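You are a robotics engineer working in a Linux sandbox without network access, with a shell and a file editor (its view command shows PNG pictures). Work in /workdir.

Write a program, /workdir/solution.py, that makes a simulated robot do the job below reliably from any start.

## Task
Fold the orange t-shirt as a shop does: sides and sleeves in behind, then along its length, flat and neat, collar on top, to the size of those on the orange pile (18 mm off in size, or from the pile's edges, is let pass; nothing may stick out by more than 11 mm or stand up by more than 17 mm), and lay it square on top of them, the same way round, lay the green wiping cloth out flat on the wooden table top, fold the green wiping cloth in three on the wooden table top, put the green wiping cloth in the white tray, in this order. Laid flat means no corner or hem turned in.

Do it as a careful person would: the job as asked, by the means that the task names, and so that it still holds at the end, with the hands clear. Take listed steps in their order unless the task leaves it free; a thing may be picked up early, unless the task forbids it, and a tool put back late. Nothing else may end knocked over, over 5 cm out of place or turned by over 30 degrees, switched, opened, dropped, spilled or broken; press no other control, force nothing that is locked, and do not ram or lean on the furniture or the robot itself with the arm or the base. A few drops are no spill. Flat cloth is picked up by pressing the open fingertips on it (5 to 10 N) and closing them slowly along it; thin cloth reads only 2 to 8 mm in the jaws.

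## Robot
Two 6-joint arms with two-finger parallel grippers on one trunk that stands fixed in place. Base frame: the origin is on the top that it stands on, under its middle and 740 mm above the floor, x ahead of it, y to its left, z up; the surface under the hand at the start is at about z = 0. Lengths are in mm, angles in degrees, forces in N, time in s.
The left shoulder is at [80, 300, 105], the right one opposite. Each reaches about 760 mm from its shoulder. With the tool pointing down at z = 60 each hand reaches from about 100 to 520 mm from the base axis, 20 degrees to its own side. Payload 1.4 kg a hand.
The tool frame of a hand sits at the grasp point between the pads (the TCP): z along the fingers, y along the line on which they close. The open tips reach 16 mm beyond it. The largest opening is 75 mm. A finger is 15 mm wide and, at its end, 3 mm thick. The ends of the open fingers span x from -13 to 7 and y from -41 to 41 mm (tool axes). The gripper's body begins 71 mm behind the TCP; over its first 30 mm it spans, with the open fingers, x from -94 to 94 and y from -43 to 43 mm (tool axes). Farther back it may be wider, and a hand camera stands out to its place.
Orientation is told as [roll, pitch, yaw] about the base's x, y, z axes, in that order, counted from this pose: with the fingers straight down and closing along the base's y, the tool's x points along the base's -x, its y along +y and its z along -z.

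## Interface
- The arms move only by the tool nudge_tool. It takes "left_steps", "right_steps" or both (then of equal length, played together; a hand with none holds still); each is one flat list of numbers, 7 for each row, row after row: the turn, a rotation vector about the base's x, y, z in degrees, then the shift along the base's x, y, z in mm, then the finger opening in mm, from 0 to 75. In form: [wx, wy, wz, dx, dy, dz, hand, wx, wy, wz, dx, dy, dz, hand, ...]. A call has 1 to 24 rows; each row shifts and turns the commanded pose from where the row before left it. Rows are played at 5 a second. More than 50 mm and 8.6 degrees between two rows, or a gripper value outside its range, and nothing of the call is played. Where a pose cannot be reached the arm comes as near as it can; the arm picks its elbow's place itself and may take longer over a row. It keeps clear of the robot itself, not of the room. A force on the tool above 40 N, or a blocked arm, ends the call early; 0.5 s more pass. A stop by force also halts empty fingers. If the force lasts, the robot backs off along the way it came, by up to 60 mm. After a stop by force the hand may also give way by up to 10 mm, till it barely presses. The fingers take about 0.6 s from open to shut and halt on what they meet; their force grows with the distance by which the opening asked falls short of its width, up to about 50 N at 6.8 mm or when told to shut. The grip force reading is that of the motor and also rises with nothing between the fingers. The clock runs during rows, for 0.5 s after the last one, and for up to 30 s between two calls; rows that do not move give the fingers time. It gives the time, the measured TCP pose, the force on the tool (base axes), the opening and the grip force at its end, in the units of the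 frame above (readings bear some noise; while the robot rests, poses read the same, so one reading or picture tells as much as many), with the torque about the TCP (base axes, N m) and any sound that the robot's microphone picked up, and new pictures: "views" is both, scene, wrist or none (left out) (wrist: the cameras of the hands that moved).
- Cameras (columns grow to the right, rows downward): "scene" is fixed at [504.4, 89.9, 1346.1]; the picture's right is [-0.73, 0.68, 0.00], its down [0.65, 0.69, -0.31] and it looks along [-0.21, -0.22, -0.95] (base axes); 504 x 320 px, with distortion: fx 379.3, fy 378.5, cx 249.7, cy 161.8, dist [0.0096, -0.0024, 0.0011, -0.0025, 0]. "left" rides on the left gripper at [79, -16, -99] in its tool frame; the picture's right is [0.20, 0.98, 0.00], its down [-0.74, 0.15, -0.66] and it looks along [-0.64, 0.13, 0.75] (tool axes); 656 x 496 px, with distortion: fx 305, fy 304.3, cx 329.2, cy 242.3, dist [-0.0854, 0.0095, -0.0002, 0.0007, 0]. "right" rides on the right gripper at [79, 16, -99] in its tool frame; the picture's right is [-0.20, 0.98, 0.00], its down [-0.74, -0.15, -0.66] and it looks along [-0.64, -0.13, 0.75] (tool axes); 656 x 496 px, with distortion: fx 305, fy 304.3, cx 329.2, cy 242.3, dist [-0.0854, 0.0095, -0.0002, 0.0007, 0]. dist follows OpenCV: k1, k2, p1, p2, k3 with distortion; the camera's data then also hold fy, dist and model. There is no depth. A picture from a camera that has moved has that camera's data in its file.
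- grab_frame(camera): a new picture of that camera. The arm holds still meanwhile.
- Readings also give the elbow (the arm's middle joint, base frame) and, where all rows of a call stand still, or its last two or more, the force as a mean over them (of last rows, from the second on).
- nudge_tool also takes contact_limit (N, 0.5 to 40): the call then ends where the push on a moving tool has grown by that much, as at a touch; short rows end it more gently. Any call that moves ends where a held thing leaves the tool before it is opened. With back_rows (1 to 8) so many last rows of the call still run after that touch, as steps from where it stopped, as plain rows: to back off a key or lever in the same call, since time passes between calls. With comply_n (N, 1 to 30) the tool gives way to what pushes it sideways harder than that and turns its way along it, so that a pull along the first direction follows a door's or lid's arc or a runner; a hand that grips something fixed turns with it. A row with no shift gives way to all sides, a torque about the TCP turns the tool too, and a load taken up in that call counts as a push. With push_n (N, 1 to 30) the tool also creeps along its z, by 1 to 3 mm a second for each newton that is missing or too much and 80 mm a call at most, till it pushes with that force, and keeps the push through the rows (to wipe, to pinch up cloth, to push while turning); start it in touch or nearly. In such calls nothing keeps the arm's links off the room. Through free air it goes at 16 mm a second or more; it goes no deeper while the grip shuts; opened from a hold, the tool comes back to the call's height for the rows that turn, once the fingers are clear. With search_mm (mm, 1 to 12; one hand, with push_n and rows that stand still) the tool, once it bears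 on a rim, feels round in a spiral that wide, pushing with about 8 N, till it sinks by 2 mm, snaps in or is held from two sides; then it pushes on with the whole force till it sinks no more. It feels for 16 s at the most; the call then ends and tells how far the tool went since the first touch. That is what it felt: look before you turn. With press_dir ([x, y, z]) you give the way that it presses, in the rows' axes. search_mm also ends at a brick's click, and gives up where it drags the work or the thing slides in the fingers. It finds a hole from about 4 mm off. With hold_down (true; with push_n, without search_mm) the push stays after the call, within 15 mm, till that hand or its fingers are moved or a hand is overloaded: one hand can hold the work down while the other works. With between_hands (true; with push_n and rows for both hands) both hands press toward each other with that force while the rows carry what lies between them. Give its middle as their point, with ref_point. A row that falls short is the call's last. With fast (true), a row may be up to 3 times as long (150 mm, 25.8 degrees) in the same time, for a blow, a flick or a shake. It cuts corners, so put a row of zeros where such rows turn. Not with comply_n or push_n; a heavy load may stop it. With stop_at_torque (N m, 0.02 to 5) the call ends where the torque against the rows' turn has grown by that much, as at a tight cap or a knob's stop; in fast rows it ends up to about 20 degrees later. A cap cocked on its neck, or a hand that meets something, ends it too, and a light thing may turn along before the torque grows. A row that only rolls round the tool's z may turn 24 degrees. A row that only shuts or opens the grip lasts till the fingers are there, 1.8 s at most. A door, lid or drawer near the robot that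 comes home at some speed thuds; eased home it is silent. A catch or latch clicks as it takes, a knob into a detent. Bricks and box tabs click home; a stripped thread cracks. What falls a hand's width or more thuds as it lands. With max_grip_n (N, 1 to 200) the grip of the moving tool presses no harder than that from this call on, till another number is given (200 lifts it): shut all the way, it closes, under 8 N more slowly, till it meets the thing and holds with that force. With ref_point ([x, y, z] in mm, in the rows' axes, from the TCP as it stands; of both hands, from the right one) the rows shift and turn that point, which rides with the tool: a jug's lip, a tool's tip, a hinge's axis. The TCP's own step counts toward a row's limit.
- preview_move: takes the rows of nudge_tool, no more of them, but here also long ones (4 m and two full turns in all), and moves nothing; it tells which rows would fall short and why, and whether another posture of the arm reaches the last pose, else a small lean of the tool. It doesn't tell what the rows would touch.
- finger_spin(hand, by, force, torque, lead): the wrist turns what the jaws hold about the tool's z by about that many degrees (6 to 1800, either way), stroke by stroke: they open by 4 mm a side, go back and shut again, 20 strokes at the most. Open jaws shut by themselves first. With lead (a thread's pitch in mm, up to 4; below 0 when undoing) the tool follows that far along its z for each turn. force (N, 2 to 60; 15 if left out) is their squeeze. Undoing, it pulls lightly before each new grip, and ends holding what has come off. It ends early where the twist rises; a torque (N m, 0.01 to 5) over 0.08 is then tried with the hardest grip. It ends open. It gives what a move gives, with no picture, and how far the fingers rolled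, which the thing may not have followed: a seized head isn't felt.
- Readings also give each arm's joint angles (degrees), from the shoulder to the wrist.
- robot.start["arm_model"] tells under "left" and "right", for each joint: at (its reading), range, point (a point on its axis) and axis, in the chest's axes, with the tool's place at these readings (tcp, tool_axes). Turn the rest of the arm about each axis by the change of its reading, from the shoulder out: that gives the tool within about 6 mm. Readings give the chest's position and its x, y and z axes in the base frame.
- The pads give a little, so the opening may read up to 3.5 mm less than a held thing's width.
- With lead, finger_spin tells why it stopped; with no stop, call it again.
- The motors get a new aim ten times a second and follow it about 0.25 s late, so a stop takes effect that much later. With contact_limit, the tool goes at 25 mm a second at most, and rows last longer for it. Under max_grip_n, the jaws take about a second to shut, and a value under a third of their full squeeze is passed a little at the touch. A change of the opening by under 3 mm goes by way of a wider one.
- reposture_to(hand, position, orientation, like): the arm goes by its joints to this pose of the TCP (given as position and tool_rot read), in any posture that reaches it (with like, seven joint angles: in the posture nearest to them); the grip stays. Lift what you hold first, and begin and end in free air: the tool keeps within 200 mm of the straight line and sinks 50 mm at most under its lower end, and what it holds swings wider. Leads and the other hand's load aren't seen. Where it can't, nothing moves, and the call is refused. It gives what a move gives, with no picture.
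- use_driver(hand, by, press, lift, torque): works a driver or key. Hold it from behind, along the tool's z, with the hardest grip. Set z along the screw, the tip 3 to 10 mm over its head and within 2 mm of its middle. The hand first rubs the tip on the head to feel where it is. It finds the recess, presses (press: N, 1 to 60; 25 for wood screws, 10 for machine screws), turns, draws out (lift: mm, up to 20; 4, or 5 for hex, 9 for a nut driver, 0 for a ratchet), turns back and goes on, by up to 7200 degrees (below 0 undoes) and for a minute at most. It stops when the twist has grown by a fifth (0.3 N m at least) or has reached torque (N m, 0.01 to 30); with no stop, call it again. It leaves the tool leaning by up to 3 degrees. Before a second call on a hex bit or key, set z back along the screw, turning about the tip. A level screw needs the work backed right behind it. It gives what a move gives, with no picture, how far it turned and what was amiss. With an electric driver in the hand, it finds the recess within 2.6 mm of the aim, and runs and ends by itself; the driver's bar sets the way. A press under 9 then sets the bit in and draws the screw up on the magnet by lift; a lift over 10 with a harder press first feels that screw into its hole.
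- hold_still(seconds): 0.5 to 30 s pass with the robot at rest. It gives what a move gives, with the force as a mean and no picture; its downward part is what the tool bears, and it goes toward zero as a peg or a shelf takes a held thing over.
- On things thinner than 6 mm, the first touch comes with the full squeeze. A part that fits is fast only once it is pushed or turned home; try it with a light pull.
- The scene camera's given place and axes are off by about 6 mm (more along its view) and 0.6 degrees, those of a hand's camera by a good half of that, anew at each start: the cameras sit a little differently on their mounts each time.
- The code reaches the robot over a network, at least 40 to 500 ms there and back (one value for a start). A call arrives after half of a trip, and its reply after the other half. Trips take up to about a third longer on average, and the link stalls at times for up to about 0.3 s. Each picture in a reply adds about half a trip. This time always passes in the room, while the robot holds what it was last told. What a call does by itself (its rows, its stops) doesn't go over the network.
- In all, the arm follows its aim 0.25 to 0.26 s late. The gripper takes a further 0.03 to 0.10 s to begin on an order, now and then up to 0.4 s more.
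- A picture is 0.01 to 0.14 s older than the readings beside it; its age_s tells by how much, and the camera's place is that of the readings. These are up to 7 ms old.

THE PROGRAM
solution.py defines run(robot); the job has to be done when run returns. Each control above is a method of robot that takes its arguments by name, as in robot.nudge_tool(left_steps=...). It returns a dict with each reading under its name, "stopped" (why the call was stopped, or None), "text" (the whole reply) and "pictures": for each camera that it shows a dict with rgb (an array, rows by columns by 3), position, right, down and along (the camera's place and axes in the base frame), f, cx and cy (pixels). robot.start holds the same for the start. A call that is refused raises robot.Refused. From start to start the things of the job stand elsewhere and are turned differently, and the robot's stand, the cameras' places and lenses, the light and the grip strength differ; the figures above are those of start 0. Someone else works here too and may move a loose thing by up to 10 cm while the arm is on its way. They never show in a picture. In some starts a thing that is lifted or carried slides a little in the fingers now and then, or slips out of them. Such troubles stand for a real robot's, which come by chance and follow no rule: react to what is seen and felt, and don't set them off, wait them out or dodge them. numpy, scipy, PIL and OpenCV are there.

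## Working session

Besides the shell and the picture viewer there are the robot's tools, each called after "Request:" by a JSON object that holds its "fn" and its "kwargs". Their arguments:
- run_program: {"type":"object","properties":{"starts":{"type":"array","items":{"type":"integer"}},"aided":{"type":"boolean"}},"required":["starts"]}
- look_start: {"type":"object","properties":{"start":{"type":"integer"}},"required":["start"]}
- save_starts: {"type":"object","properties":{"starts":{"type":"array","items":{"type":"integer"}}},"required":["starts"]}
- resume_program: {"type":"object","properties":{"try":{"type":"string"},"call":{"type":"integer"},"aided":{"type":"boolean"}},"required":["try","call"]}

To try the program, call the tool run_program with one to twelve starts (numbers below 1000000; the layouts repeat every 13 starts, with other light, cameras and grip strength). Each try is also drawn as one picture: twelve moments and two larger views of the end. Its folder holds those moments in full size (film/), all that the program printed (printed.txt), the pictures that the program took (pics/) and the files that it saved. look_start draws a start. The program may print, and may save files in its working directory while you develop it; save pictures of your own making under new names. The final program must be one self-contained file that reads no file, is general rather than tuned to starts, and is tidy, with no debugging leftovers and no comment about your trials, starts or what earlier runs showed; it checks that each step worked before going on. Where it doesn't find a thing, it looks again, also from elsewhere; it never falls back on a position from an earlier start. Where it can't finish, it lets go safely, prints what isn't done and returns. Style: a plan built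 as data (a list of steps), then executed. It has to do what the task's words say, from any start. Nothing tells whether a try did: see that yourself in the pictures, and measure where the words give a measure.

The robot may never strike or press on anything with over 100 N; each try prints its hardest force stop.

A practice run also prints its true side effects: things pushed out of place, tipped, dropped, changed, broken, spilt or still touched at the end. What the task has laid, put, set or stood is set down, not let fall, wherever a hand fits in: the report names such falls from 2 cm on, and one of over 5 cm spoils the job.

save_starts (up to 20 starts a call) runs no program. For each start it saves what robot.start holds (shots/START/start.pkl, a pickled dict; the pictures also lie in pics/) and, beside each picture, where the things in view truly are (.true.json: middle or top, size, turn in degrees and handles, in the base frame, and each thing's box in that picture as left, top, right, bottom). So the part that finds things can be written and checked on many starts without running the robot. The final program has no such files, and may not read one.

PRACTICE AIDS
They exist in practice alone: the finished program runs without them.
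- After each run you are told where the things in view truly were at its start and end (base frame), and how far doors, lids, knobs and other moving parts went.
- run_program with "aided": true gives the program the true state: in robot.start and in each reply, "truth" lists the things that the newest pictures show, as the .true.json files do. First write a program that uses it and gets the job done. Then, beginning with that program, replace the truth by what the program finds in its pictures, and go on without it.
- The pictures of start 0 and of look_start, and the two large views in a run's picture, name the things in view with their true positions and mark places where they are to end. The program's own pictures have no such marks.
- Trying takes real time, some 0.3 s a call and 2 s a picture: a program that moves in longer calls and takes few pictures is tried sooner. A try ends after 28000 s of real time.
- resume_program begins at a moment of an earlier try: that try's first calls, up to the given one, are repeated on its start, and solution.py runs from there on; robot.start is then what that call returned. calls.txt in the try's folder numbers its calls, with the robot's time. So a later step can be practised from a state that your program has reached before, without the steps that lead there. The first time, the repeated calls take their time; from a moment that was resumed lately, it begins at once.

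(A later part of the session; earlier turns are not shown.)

View /workdir/v/a.png

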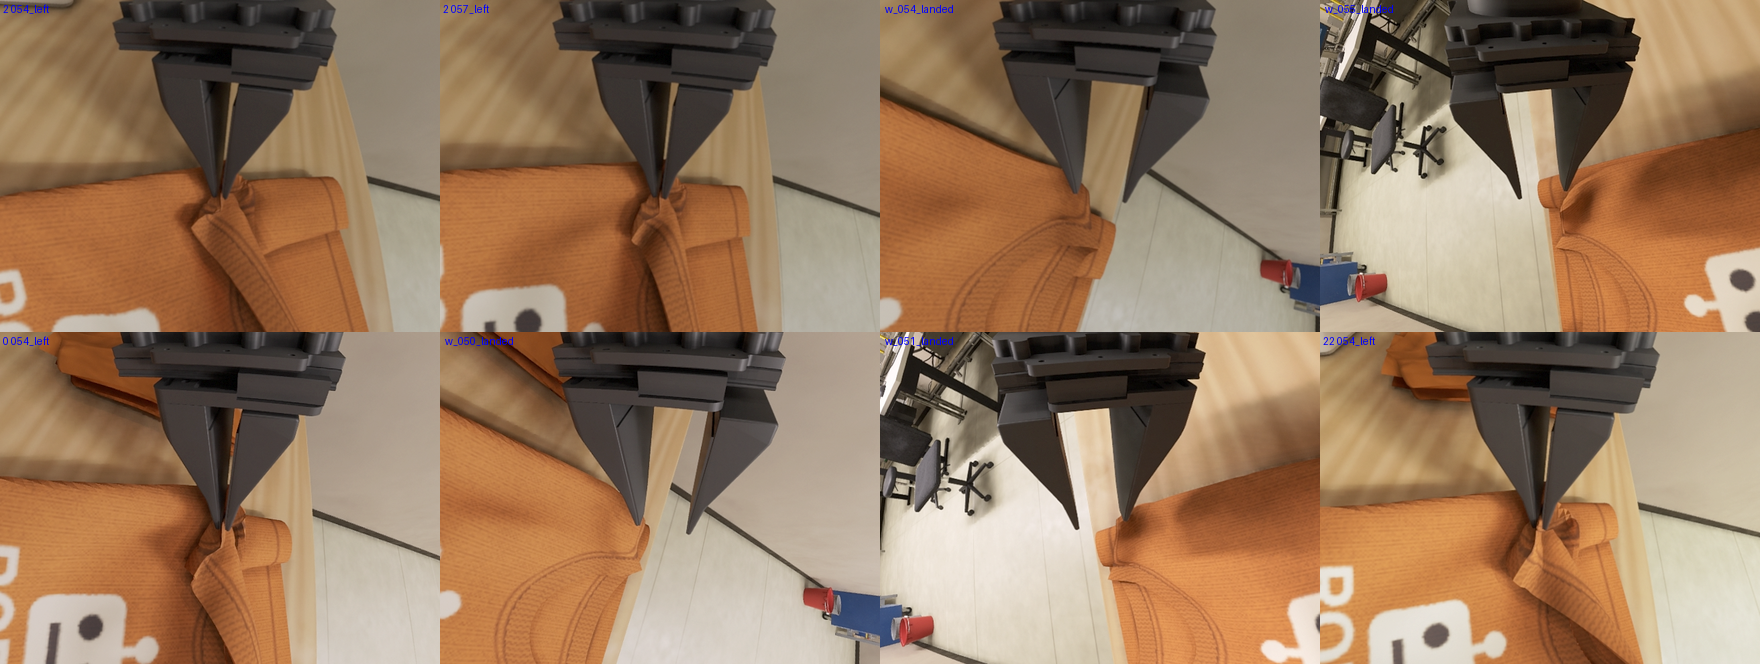

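```bash
cd /workdir; wc -l src/*; cat src/c_rig.py src/e_hand.py
```

```text
   165 src/a_kin.py
    61 src/b_cam.py
   265 src/c_rig.py
   332 src/d_see.py
   102 src/dev.py
    21 src/e10.py
    24 src/e11.py
    74 src/e12.py
    15 src/e13.py
    15 src/e14.py
    15 src/e15.py
     9 src/e16.py
    17 src/e17.py
    10 src/e18.py
     8 src/e19.py
    56 src/e2.py
    40 src/e3.py
    40 src/e4.py
    69 src/e5.py
    47 src/e6.py
    12 src/e7.py
    67 src/e8.py
    15 src/e9.py
   395 src/e_hand.py
   286 src/f_shirt.py
   449 src/g_green.py
    67 src/h_plan.py
     1 src/var.py
    90 src/x1.py
   101 src/x2.py
  2868 total


# ------------------------------------------------------------------ motion

HULL = np.array([(x, y, z) for x in (-94, -44, 6) for y in (-48, 0, 48) for z in (-71, -101)]
                + [(x, y, z) for x in (60, 96) for y in (-36, 0, 36) for z in (-82, -120)], float)
WALL_Y = 425.0


class Pose:
    def __init__(self, tip, tool, opening=None):
        self.tip, self.tool, self.opening = np.array(tip, float), np.array(tool, float), opening

    @property
    def tcp(self):
        return self.tip - self.tool @ TIP

    @property
    def hull(self):
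        """Points on the gripper's body and camera."""
        return self.tcp + HULL @ self.tool.T

    def shifted(self, by, opening=None):
        return Pose(self.tip + by, self.tool, self.opening if opening is None else opening)

    def toward(self, other, share):
        spin = Rotation.from_rotvec(turn_between(self.tool, other.tool) * share, degrees=True).as_matrix()
        return Pose(self.tip + (other.tip - self.tip) * share, spin @ self.tool,
                    self.opening + (other.opening - self.opening) * share)


class Offsets:
    """How far the scene camera's map lies from each hand's readings, learnt from the hand cameras.

    A Gaussian process: both hands share the scene camera's error, and each adds its own.
    """

    MIDDLE = np.array([400.0, -200.0])

    def __init__(self):
        self.samples = []

    def add(self, side, xy, shift):
        self.samples.append((side, np.array(xy), np.array(shift)))

    def covariance(self, side_a, a, side_b, b):
        linear = 0.018 ** 2 * ((a - self.MIDDLE) @ (b - self.MIDDLE))
        own = 5 ** 2 + linear + 3 ** 2 * math.exp(-np.sum((a - b) ** 2) / (2 * 150 ** 2))
        return 12 ** 2 + linear + (side_a == side_b) * own

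    def at(self, side, xy):
        """The shift from reading to map there, and how unsure it is."""
        if not self.samples:
            return np.zeros(2), 18.0
        xy = np.array(xy[:2], float)
        known = np.array([[self.covariance(*a[:2], *b[:2]) for b in self.samples] for a in self.samples])
        link = np.array([self.covariance(side, xy, *a[:2]) for a in self.samples])
        weights = np.linalg.solve(known + 9 * np.eye(len(link)), link)
        doubt = max(self.covariance(side, xy, side, xy) - weights @ link, 0)
        return weights @ np.array([a[2] for a in self.samples]), math.sqrt(doubt + 25)

    def to_arm(self, side, xy):
        return np.array(xy[:2]) - self.at(side, xy)[0]


PARKED = {"left": 0.0, "right": -85.0}
PARKED_AHEAD = {"left": 0.0, "right": 35.0}
PARKED_RIGHT = {"left": -70.0, "right": -85.0}
LOOKOUTS = (("left", (400, 200)), ("right", (420, -230)), ("right", (230, -540)))


class Rig:
    """Both arms: keeps the commanded poses and turns paths into rows."""

    def __init__(self, robot):
        self.robot, self.reply = robot, dict(robot.start)
        self.arms = {side: Arm(side, robot.start) for side in SIDES}
        self.aim = {side: self.read(side) for side in SIDES}
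        self.adrift = set()
        self.offsets = Offsets()
        self.obstacles = {}
        self.scene = None
        self.mounts, self.touches = {side: [] for side in SIDES}, {side: [] for side in SIDES}
        self.sag = {"left": (2.0, 9.0), "right": (2.0, 3.0)}
        for side in SIDES:
            self.calibrate(side, Picture(robot.start["pictures"][side]))

    def read(self, side):
        tool = Rotation.from_euler("xyz", self.reply[side + "_tool_rot"], degrees=True).as_matrix() @ FINGERS_DOWN
        tip = np.array(self.reply[side + "_position"]) + tool @ TIP
        return Pose(tip, tool, float(np.clip(self.reply[side + "_grip_width"], 0, 75)))

    def feasible(self, side, pose):
        """The nearest pose that the arm reaches; by the wall, the wrist leans away from it."""
        for lean in range(0, 41, 4):
            near = Pose(*self.arms[side].nearest(pose.tip, turn([1, 0, 0], lean) @ pose.tool), pose.opening)
            if near.tip[1] < 250 or max(self.skeleton(side, near)[:, 1].max() + 30, near.hull[:, 1].max()) < WALL_Y:
                break
        return near

    def rows_along(self, paths, speed, grip_speed):
        """One pose a row for each hand; the hands pass their waypoints together."""
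        def between(starts, goals, shift, spin, opening):
            count = max(max(np.linalg.norm(goal.tcp - starts[side].tcp) / shift, abs(goal.opening - starts[side].opening) / opening,
                            np.linalg.norm(turn_between(starts[side].tool, goal.tool)) / spin, 1) for side, goal in goals.items())
            count = math.ceil(count - 1e-6)
            return [{side: starts[side].toward(goal, (n + 1) / count) for side, goal in goals.items()} for n in range(count)]

        last = {side: self.aim[side] for side in paths}
        rows = [last]
        for k in range(max(map(len, paths.values()))):
            goals = {side: path[min(k, len(path) - 1)] for side, path in paths.items()}
            goals = {side: Pose(goal.tip, goal.tool, last[side].opening if goal.opening is None else goal.opening)
                     for side, goal in goals.items()}
            for row in between(last, goals, min(speed / 5, 120), np.clip(speed / 25, 8, 20), grip_speed / 5):
                reached = {side: self.feasible(side, pose) for side, pose in row.items()}
                rows += between(rows[-1], reached, 145, 25, 80)
            last = goals
        return {side: [row[side] for row in rows[1:]] for side in paths}

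    def move(self, paths, speed=200.0, grip_speed=150.0, **options):
        """Plays the waypoints of one hand or both. Tells why it stopped early, else None."""
        rows, self.scene = self.rows_along(paths, speed, grip_speed), None
        count = len(next(iter(rows.values())))
        for first in range(0, count, 24):
            steps = {}
            for side in rows:
                poses = [self.aim[side]] + rows[side][first:first + 24]
                steps[side + "_steps"] = [[*turn_between(a.tool, b.tool), *(b.tcp - a.tcp), min(max(b.opening, 0), 75)]
                                          for a, b in zip(poses, poses[1:])]
                self.aim[side] = poses[-1]
            table = np.vstack(list(steps.values()))
            extra = dict(options)
            if np.linalg.norm(table[:, :3], axis=1).max() > 8.5 or np.linalg.norm(table[:, 3:6], axis=1).max() > 49.5:
                extra["fast"] = True
            self.reply = self.robot.nudge_tool(**{k: [float(v) for row in t for v in row] for k, t in steps.items()}, **extra)
            short = [line for line in self.reply["text"].splitlines() if "out of reach" in line]
            if self.reply["stopped"] or short:
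                for side in rows:
                    here = self.read(side)
                    self.aim[side] = Pose(here.tip, here.tool, self.aim[side].opening)
                self.adrift |= set(rows)
                return self.reply["stopped"] or short[0]
        return None

    def pose(self, side, xy, z, heading=None, opening=None, lean=0.0, roll=0.0):
        """A pose with the fingers as steep as the arm allows, but leaning by at least `lean`."""
        arm, tip = self.arms[side], at_height(xy, z)
        heading = arm.outward(tip) if heading is None else heading
        return Pose(tip, tool_axes(heading, arm.easy_lean(tip, heading, roll, lean), roll), opening)

    def headroom(self, side, pose):
        """How far the gripper's body and camera are above the table and the obstacles, which are blocks with their heights."""
        hull = pose.hull
        xy, floor = hull[:, :2] + self.offsets.at(side, pose.tip)[0], np.zeros(len(hull))
        for block, top in self.obstacles.items():
            gap = (np.abs(block.frame.local(xy)) - [block.length / 2, block.width / 2]).max(axis=1)
            floor = np.maximum(floor, top - 2.5 * np.maximum(gap - 6, 0))
        return (hull[:, 2] - floor).min()

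    def tilted(self, side, xy, z, tool, opening=None):
        """A pose with the given axes, tilted as far as its reach demands and raised as far as obstacles do."""
        tip = at_height(xy, z)
        for share in (0.7, 1.0):
            pose = Pose(tip, self.arms[side].eased(tip, tool), opening)
            tip = tip + share * max(18 - self.headroom(side, pose), 0) * UP
        return Pose(tip, pose.tool, opening)

    def stretch(self, side, xy):
        return (np.linalg.norm(np.asarray(xy)[:2] - self.arms[side].base[:2]) / 600) ** 2

    def contact(self, side, xy):
        """What the tip's height reads when it touches the table; the arm sags as it stretches."""
        return self.sag[side][0] + self.sag[side][1] * self.stretch(side, xy)

    def touched(self, side):
        """Learns an arm's sag from the height that it reads while it presses on the table."""
        tip, rows = self.read(side).tip, self.touches[side]
        if not rows:
            rows += [(1.3, 0, 1.3 * self.sag[side][0]), (0, 0.3, 0.3 * self.sag[side][1])]
        expected = self.contact(side, tip)
        rows.append((1, self.stretch(side, tip), np.clip(tip[2], expected - 12, expected + 10)))
        self.sag[side] = np.linalg.lstsq(np.array(rows)[:, :2], np.array(rows)[:, 2], rcond=None)[0]

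    def droop(self, pose):
        """How a leaning hand hangs in the play of its joints, unseen by the readings: a turn in the tool's axes."""
        pull = np.cross(pose.tool[:, 2], -UP)
        return pose.tool.T @ unit(pull) * 3.5 * math.tanh(np.linalg.norm(pull) / 0.25)

    def pressing(self, side, pose, newtons, sideways=(0, 0)):
        return Pose(*self.arms[side].pushing(pose.tip, pose.tool, at_height(sideways, -newtons)), pose.opening)

    def by_joints(self, side, start, goal, count):
        """Waypoints from one pose to another, straight in the joints, which keeps them within reach."""
        arm = self.arms[side]
        q0, q1 = arm.solve(start.tip, start.tool)[0], arm.solve(goal.tip, goal.tool)[0]
        return [Pose(*arm.frames(q0 + (q1 - q0) * (k + 1) / count)[2:], goal.opening) for k in range(count)]

    def travel(self, goals, **options):
        """Free moves from poses above the work to others."""
        count = 1
        for side, goal in goals.items():
            arm, start = self.arms[side], self.aim[side]
            swing = np.abs(arm.solve(goal.tip, goal.tool)[0] - arm.solve(start.tip, start.tool)[0]).max()
            count = max(count, math.ceil(np.linalg.norm(goal.tip - start.tip) / 80), math.ceil(swing / 16))
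        paths = {side: self.by_joints(side, self.aim[side], goal, count) for side, goal in goals.items()}
        return self.move(paths, speed=600, grip_speed=400, **options)

    def park(self, headings=PARKED):
        """Draws the arms back from the table's middle, out of the scene camera's way."""
        goals = {side: self.pose(side, self.arms[side].base[:2] + 200 * along(heading), 200) for side, heading in headings.items()}
        goals = {side: goal for side, goal in goals.items() if np.linalg.norm(goal.tip - self.aim[side].tip) > 1}
        if goals:
            self.travel(goals)
        for side in self.adrift & set(goals):
            goal = goals[side]
            joints = np.insert(self.arms[side].solve(goal.tip, goal.tool)[0], 2, 0.0)
            angles = Rotation.from_matrix(goal.tool @ FINGERS_DOWN).as_euler("xyz", degrees=True)
            self.reply = self.robot.reposture_to(hand=side, position=goal.tcp.tolist(), orientation=angles.tolist(),
                                                 like=joints.tolist())
            self.aim[side] = Pose(goal.tip, goal.tool, self.aim[side].opening)
            self.adrift.discard(side)

    def skeleton(self, side, pose):
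        """Points along an arm's middle line, and across its gripper's body and camera."""
        arm = self.arms[side]
        joints, axes, _, _ = arm.frames(arm.solve(pose.tip, pose.tool)[0])
        motor = joints[4] - 45 * axes[4] * arm.mirror[1, 1]
        chain = [*joints[1:5], motor, joints[4], pose.tip - 70 * pose.tool[:, 2]]
        chain += [pose.tcp + pose.tool @ corner for corner in ((55, 0, -100), (-22, 0, -95))]
        return np.vstack([np.linspace(a, b, 6) for a, b in zip(chain, chain[1:])])

    def calibrate(self, side, picture):
        """Corrects a hand camera's place by what its pictures so far show of the open fingers."""
        hand, errors = self.read(side), self.mounts[side]
        error = picture.mount_error(hand) if hand.opening > 20 and len(errors) < 9 else None
        if error is not None:
            errors.append(error)
        if errors:
            picture.position = picture.position + hand.tool @ np.median(errors, axis=0)

    def look(self, name):
        """A camera's picture; that of the scene is kept till an arm moves."""
        if name == "scene" and self.scene:
            return self.scene
        picture = Picture(self.robot.grab_frame(camera=name)["pictures"][name])
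        if name in SIDES:
            self.calibrate(name, picture)
            picture.hide_gripper(self.read(name))
        else:
            self.scene = picture
            for side in SIDES:
                picture.hide_arm(self.skeleton(side, self.read(side)))
            report(self, picture)  #dev
        return picture

    def views(self, parking):
        """Pictures of the table: from the scene camera with the arms here and there, then from the hands held high."""
        for headings in [parking] + [other for other in (PARKED, PARKED_AHEAD, PARKED_RIGHT) if other is not parking]:
            self.park(headings)
            yield self.look("scene")
        for side, xy in LOOKOUTS:
            self.park()
            self.travel({side: self.pose(side, xy, 300, lean=30)})
            yield self.look(side)


# ---------------------------------------------------------------- handling

HOVER = 42.0
HELD = 0.6
HANDED = {"left": 1, "right": -1}
FREE_TABLE = np.array([380.0, -230.0])
G = {}  #dev


class Setback(Exception):
    """A step did not work out; it may be tried again."""


def check(condition, otherwise):
    if not condition:
        raise Setback(otherwise)


def ease(t):
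    return (1 - math.cos(math.pi * t)) / 2


def seek(rig, finder, what, parking=PARKED):
    """What `finder` makes of the first view in which it finds the thing."""
    for picture in rig.views(parking):
        found = finder(picture)
        if found is not None:
< truncated lines 327-423 >
...tip, self.pointing, self.margin = xy, pointing, margin
        self.edge = self.place_on(patch)

    def deepen(self):
        self.tip, self.margin = self.tip - 7 * along(self.pointing), self.margin + 5

    def place_on(self, patch):
        near = patch.points[np.linalg.norm(patch.points - self.tip + 20 * along(self.pointing), axis=1) < G["radius"]]
        if len(near) < 30:
            return None
        depth = -patch.distance(near)
        if G["side"]:
            depth = np.minimum(depth + G["side"], self.margin - patch.distance(near + self.margin * along(self.normal)))
        near = near[depth >= min(self.margin, depth.max() - 1)]
        reach = near @ along(self.pointing) - 0.3 * np.abs((near - self.tip) @ along(self.pointing + 90))
        spot, steps = near[reach > reach.max() - 1.5].mean(axis=0), np.arange(12.0, 61)
        self.bite = steps[np.argmax((patch.distance(spot + np.outer(steps, along(self.normal))) > 0) | (steps == 60))]
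        return spot + self.bite * along(self.normal)

    def locate(self, sighting, patch):
        seen = sighting.close_up(patch, self.tip)
        return seen and self.place_on(seen)


def sight(rig, side, colour):
    hand = rig.read(side)
    return Sighting(rig.look(side), colour, hand, *rig.offsets.at(side, hand.tip), 0.6 * rig.contact(side, hand.tip), rig.droop(hand))


def learn(rig, side, sighting):
    """Keeps what a sighting tells of the map, unless it fits badly or is so far off that the thing must have moved."""
    expected, doubt = rig.offsets.at(side, sighting.pivot)
    log("reg", side, sighting.pivot, "pred", expected, round(doubt), sighting.error, round(sighting.fit, 2))  #dev
    if sighting.fit > 0.6 and np.linalg.norm(sighting.shift - expected) < 3 * doubt:
        rig.offsets.add(side, sighting.pivot[:2] + sighting.shift, sighting.shift)


def carry(rig, paths, **options):
    """Moves hands that hold cloth, and makes sure that they still do."""
    stop = rig.move(paths, **options)
    show(rig, "carry", paths)  #dev
    check(stop is None, stop)
    check(all(rig.read(side).opening > HELD for side in paths), "the cloth slipped from the fingers")


def settle(rig, goals, ahead, level=False):
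    """Corrects the hands for what their readings lag behind the goals, along the direction `ahead` and, with `level`, in height."""
    ways = np.array([at_height(along(ahead), 0), UP * level])
    for _ in range(2):
        lag = {side: np.clip(ways @ (rig.read(side).tip - goal.tip), -15, 15) for side, goal in goals.items()}
        if np.abs(list(lag.values())).max() > 2.5:
            rig.move({side: [rig.aim[side].shifted(-lag[side] @ ways)] for side in goals}, speed=80)
            show(rig, "settled", goals)  #dev


def pinching_tilt(rig, side, grip):
    """The least lean and roll with which a hand reaches a grip, and their margin. For thin cloth it does not roll."""
    arm, xy = rig.arms[side], rig.offsets.to_arm(side, grip.jaws)
    rolls = range(0, 46, 5) if grip.touch.scoop >= 10 else [0]
    best, most = None, -math.inf
    for lean, roll in sorted(((lean, roll) for lean in range(grip.least_lean, 52, 3) for roll in rolls), key=lambda tilt: math.hypot(*tilt)):
        tool, shut = (rolled(grip, lean, angle) for angle in (roll, max(roll, grip.touch.scoop)))
        room = min(min(margin, 119 - abs(q[5])) for q, margin in (arm.solve(at_height(xy, HOVER + 8), tool), arm.solve(at_height(xy, 5), shut)))
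        if room > most:
            room = min(room, rig.headroom(side, Pose(at_height(xy, 0), shut)) - 3)
        if room > most:
            best, most = (lean, roll), room
        if most > 5:
            break
    return best, most


def rolled(grip, lean, roll):
    """The hand's axes for a grip, rolled so that the inner finger rises."""
    return tool_axes(grip.heading, lean, -np.sign(along(grip.heading + 90) @ along(grip.normal)) * roll)


def pinch(rig, patch, grips, sure=True):
    """Takes hold of a cloth with one hand or both; a hand that catches too little tries again, deeper and rolled otherwise."""
    for thicker in (-1.5, 3, -1.5, None):
        close_on(rig, patch, grips, sure)
        grips = {side: grip for side, grip in grips.items() if rig.read(side).opening < (grip.touch.least if thicker else HELD)}
        if not grips:
            return
        log("MISS", list(grips))  #dev
        let_go(rig, {side: grip.normal for side, grip in grips.items()}, 22, 8)
        for grip in grips.values():
            grip.deepen()
            grip.touch = grip.touch._replace(thickness=grip.touch.thickness + (thicker or 0))
    raise Setback("the fingers shut on nothing")


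def close_on(rig, patch, grips, sure):
    """Looks at each grip's place from close by, presses and shuts the fingers there, and leaves that pose in the grip."""
    for side, grip in grips.items():
        grip.shift = rig.offsets.at(side, grip.jaws)[0]
    tilts = {side: pinching_tilt(rig, side, grip)[0] for side, grip in grips.items()}

    def pose(side, share=0.0, height=0.0):
        grip, (lean, least) = grips[side], tilts[side]
        opening = grip.span * (1 - share)
        roll = min(math.degrees(math.asin(np.clip(grip.touch.thickness / max(opening, 1), 0, 1))), grip.touch.scoop)
        tool = rolled(grip, lean, max(roll, least))
        xy = grip.jaws - grip.shift + opening / 2 * np.linalg.norm(tool[:2, 1]) * along(grip.normal)
        return Pose(at_height(xy, rig.contact(side, xy) + height + abs(tool[2, 1]) * opening / 2), tool, opening)

    def pressed(side, share, effort=1.0):
        grip = grips[side]
        lead = -grip.touch.lead * min(4 * share, 1) * along(grip.normal)
        return rig.pressing(side, pose(side, share).shifted(-lag[side]), effort * grip.touch.force, lead)

    stop = rig.travel({side: pose(side, 0, HOVER).shifted(at_height(grip.view, 0)) for side, grip in grips.items()})
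    show(rig, "above", grips)  #dev
    check(stop is None, stop)
    for side, grip in grips.items():
        sighting = sight(rig, side, patch.colour)
        align(patch, [sighting], grip.within)
        if sure:
            learn(rig, side, sighting)
        edge = grip.locate(sighting, patch)
        log("edge", side, type(grip).__name__, grip.edge, edge, "bite", grip.bite, "head", round(grip.heading), "tilt", tilts[side], "normal", round(grip.normal), "fit", round(sighting.fit, 2), sighting.error)  #dev
        check(edge is not None or sighting.fit > 0.6, "the cloth is not where it was seen")
        grip.edge, grip.shift = grip.edge if edge is None else edge, sighting.shift
    rig.move({side: [pose(side, 0, 28), pose(side, 0, 14)] for side in grips})
    lag = {side: np.clip(rig.read(side).tip - rig.aim[side].tip, -12, 12) * [1, 1, 0] for side in grips}
    shares = {side: np.linspace(0, 1, math.ceil(grip.span / 5) + 1)[1:] for side, grip in grips.items()}
    for _ in range(2):
        stop = rig.move({side: [pressed(side, 0, effort) for effort in (0, 0.15, 0.45, 0.8)] for side in grips})
        show(rig, "press", grips); [wrist(rig, s, "press") for s in grips if SEE]  #dev
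        stop = stop or rig.move({side: [pressed(side, share) for share in shares[side]] for side in grips}, speed=400)
        show(rig, "shut", grips); [wrist(rig, s, "shut") for s in grips if SEE]  #dev
        if stop is None:
            for side in grips:
                rig.touched(side)
            break
        rig.move({side: [pose(side, 0, 14).shifted(-lag[side])] for side in grips})
    for side, grip in grips.items():
        grip.pose = pose(side, 1)
    rig.move({side: [grip.pose.shifted(8 * UP)] for side, grip in grips.items()})
    show(rig, "held", grips)  #dev


def let_go(rig, ways, opening=22.0, slide=30.0):
    """Opens each hand, its lower finger staying put, and draws it away: first level toward the heading given, then up."""
    def path(side):
        start, way = rig.aim[side], at_height(along(ways[side]), 0)
        rise = abs(start.tool[2, 1]) * opening / 2
        return [start.shifted(way + rise * UP, opening), start.shifted(slide * way + (rise + 2) * UP, opening),
                start.shifted((slide + 6) * way + 55 * UP, opening)]

    if rig.move({side: path(side) for side in ways}, grip_speed=60, speed=120):
        rig.move({side: path(side) for side in ways}, grip_speed=60, speed=120)
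    show(rig, "free", ways)  #dev


def put_down(rig):
    """Lowers whatever the hands hold to the free part of the table, lets go, and raises the hands."""
    shut = [side for side in SIDES if rig.aim[side].opening < 5]
    holding = [side for side in shut if rig.read(side).opening > HELD]
    if holding:
        middle = np.mean([rig.aim[side].tip for side in shut], axis=0)
        way = FREE_TABLE - middle[:2] if middle[1] > -60 else np.zeros(2)
        if way.any():
            for shift in (0 * way, way):
                rig.move({side: [rig.tilted(side, rig.aim[side].tip[:2] + shift, 340, rig.aim[side].tool)] for side in shut})
        rig.move({side: [rig.tilted(side, rig.aim[side].tip[:2], 20, rig.aim[side].tool)] for side in holding})
        let_go(rig, {side: 90 * HANDED[side] for side in holding})
    low = [side for side in SIDES if rig.aim[side].tip[2] < 120]
    if low:
        rig.move({side: [rig.tilted(side, rig.aim[side].tip[:2], 125, rig.aim[side].tool, 22)] for side in low})


def slide(rig, side, stations, speed):
    """Presses shut fingertips on a cloth and draws it over the table, through stations of a map point and a heading."""
    spots = [(rig.offsets.to_arm(side, xy), heading) for xy, heading in stations]
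    poses = [rig.tilted(side, xy, rig.contact(side, xy), tool_axes(heading), 0) for xy, heading in spots]
    stop = rig.travel({side: poses[0].shifted(55 * UP)})
    stop = stop or rig.move({side: [poses[0]] + [rig.pressing(side, pose, 5.0) for pose in poses] + [poses[-1].shifted(55 * UP)]}, speed=speed)
    show(rig, "slid", [side])  #dev
    check(stop is None, stop)


def held_tool(side, heading, spin=0.0, tilt=0.0):
    """A hand on a side edge, turned about the upright by `spin` and leaning outward by `tilt`."""
    return turn(at_height(along(heading), 0), -HANDED[side] * tilt) @ tool_axes(heading + spin)


def pitched(tool, heading, degrees):
    """The axes with the fingertips swung toward a heading."""
    return turn(at_height(along(heading + 90), 0), -degrees) @ tool


class Berth:
    """Where a folded cloth is to lie: on a block at the height `top`, `aside` from its middle. The grippers keep above `rim`."""

    def __init__(self, block, top, rim, aside):
        self.block, self.top, self.rim, self.aside, self.shifts = block, top, rim, aside, {}

    def pose(self, rig, side, u, v, z, tool):
        """A pose whose place and axes are given in the block's frame."""
        xy, tool = self.block.frame.place(u + self.aside[0], v + self.aside[1]), turn(UP, self.block.frame.heading) @ tool
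        shift = rig.offsets.at(side, xy)[0] + self.shifts.get(side, 0)
        return rig.tilted(side, xy - shift, self.top + z + rig.contact(side, xy), tool, 0)

    def survey(self, rig, u, vs):
        """Each of the hands in `vs` looks at a corner of the block from just above it."""
        high, low = ({side: self.pose(rig, side, u, v, z, tool_axes(0)).shifted(0, 60) for side, v in vs.items()}
                     for z in (90, self.rim - self.top + 18))
        stop = rig.travel(high) or rig.move({side: [pose] for side, pose in low.items()})
        show(rig, "survey")  #dev
        check(stop is None, stop)
        sightings = {side: sight(rig, side, self.block.colour) for side in vs}
        rig.move({side: [pose] for side, pose in high.items()}, speed=400)
        shifts = {}
        for side, sighting in sightings.items():
            align(self.block, [sighting], 160, np.full(3, 1e-3))
            if sighting.fit > 0.5:
                shifts[side] = sighting.shift - rig.offsets.at(side, sighting.pivot)[0]
            log("block", side, self.block.pose, "gp", rig.offsets.at(side, sighting.pivot)[0], sighting.error, round(sighting.fit, 2), [(t["centre"], t["yaw"]) for t in rig.reply.get("truth", []) if t["name"].startswith(("folded", "white"))])  #dev
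        check(shifts, "the place for the cloth is not where it was seen")
        mean = np.mean(list(shifts.values()), axis=0)
        self.shifts = {side: (shifts.get(side, mean) + mean) / 2 for side in SIDES}


def hand_over(rig, grips, frame, length, berth, drag, drop, tools, tension=6.0):
    """Lifts a folded cloth by its near end till it hangs, sets its far end on the berth and draws it out from there.

    `tools` are the axes that the hands take on the way, in the cloth's frame.
    """
    local = {side: frame.local(grip.jaws + grip.planned - grip.edge) + [0, tension * HANDED[side]] for side, grip in grips.items()}
    hang = length / 2 - np.mean([at[0] for at in local.values()])
    log("jaws", local, "hang", round(hang))  #dev

    def lifted(side, share, z):
        start = grips[side].pose
        xy = start.tip[:2] + [0.6 * hang * share ** 2, tension * HANDED[side]] @ frame.axes
        return rig.tilted(side, xy, z, start.toward(Pose(start.tip, turn(UP, frame.heading) @ tools[side], 0), share).tool, 0)

    def laid(side, ahead, z):
        return berth.pose(rig, side, local[side][0] + ahead, local[side][1], z, tools[side])

    def reached(pose):
        return rig.arms["right"].solve(pose.tip, pose.tool)[1] > 4

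    carry(rig, {side: [lifted(side, share, 15 + share * hang) for share in (0.12, 0.3, 0.5, 0.75, 1)]
                + [lifted(side, 1, berth.rim + hang + 25)] for side in grips}, speed=170)
    snap(rig, "hang"); [wrist(rig, s, "hang") for s in grips if SEE]  #dev
    rig.obstacles[berth.block] = berth.rim
    while drag > -20 and not reached(laid("right", hang + drag, hang + 10)):
        drag -= 4
    log("drag", drag)  #dev
    carry(rig, {side: [laid(side, hang + drag - 8, hang + berth.rim - berth.top + 20), laid(side, hang + drag, hang + 10)]
                for side in grips}, speed=170)
    snap(rig, "over", z=berth.top) if SEE else None  #dev
    path = [*np.linspace((hang + min(drag - 18, -4), hang - 14), (40, drop + 20), 7), (14, drop + 5), (0, drop)]
    carry(rig, {side: [laid(side, ahead, z) for ahead, z in path] for side in grips}, speed=130)
    settle(rig, {side: laid(side, 0, drop) for side in grips}, berth.block.frame.heading)
    snap(rig, "laid", z=berth.top); [wrist(rig, s, "laid") for s in grips if SEE]  #dev


def pat(rig, side, poses, force):
    """Presses the fingertips straight down at each of the poses in turn."""
    path = []
    for pose in poses:
        above = pose.shifted(75 * UP)
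        path += [above, above, pose.shifted(22 * UP)] + [rig.pressing(side, pose, force * share) for share in (0, 0.4, 1, 1, 0.3)]
        path += [pose.shifted(12 * UP), above, above]
    stop = rig.travel({side: path[0]}) or rig.move({side: path[1:]}, speed=350)
    show(rig, "patted", [side])  #dev
    check(stop is None, stop)
```

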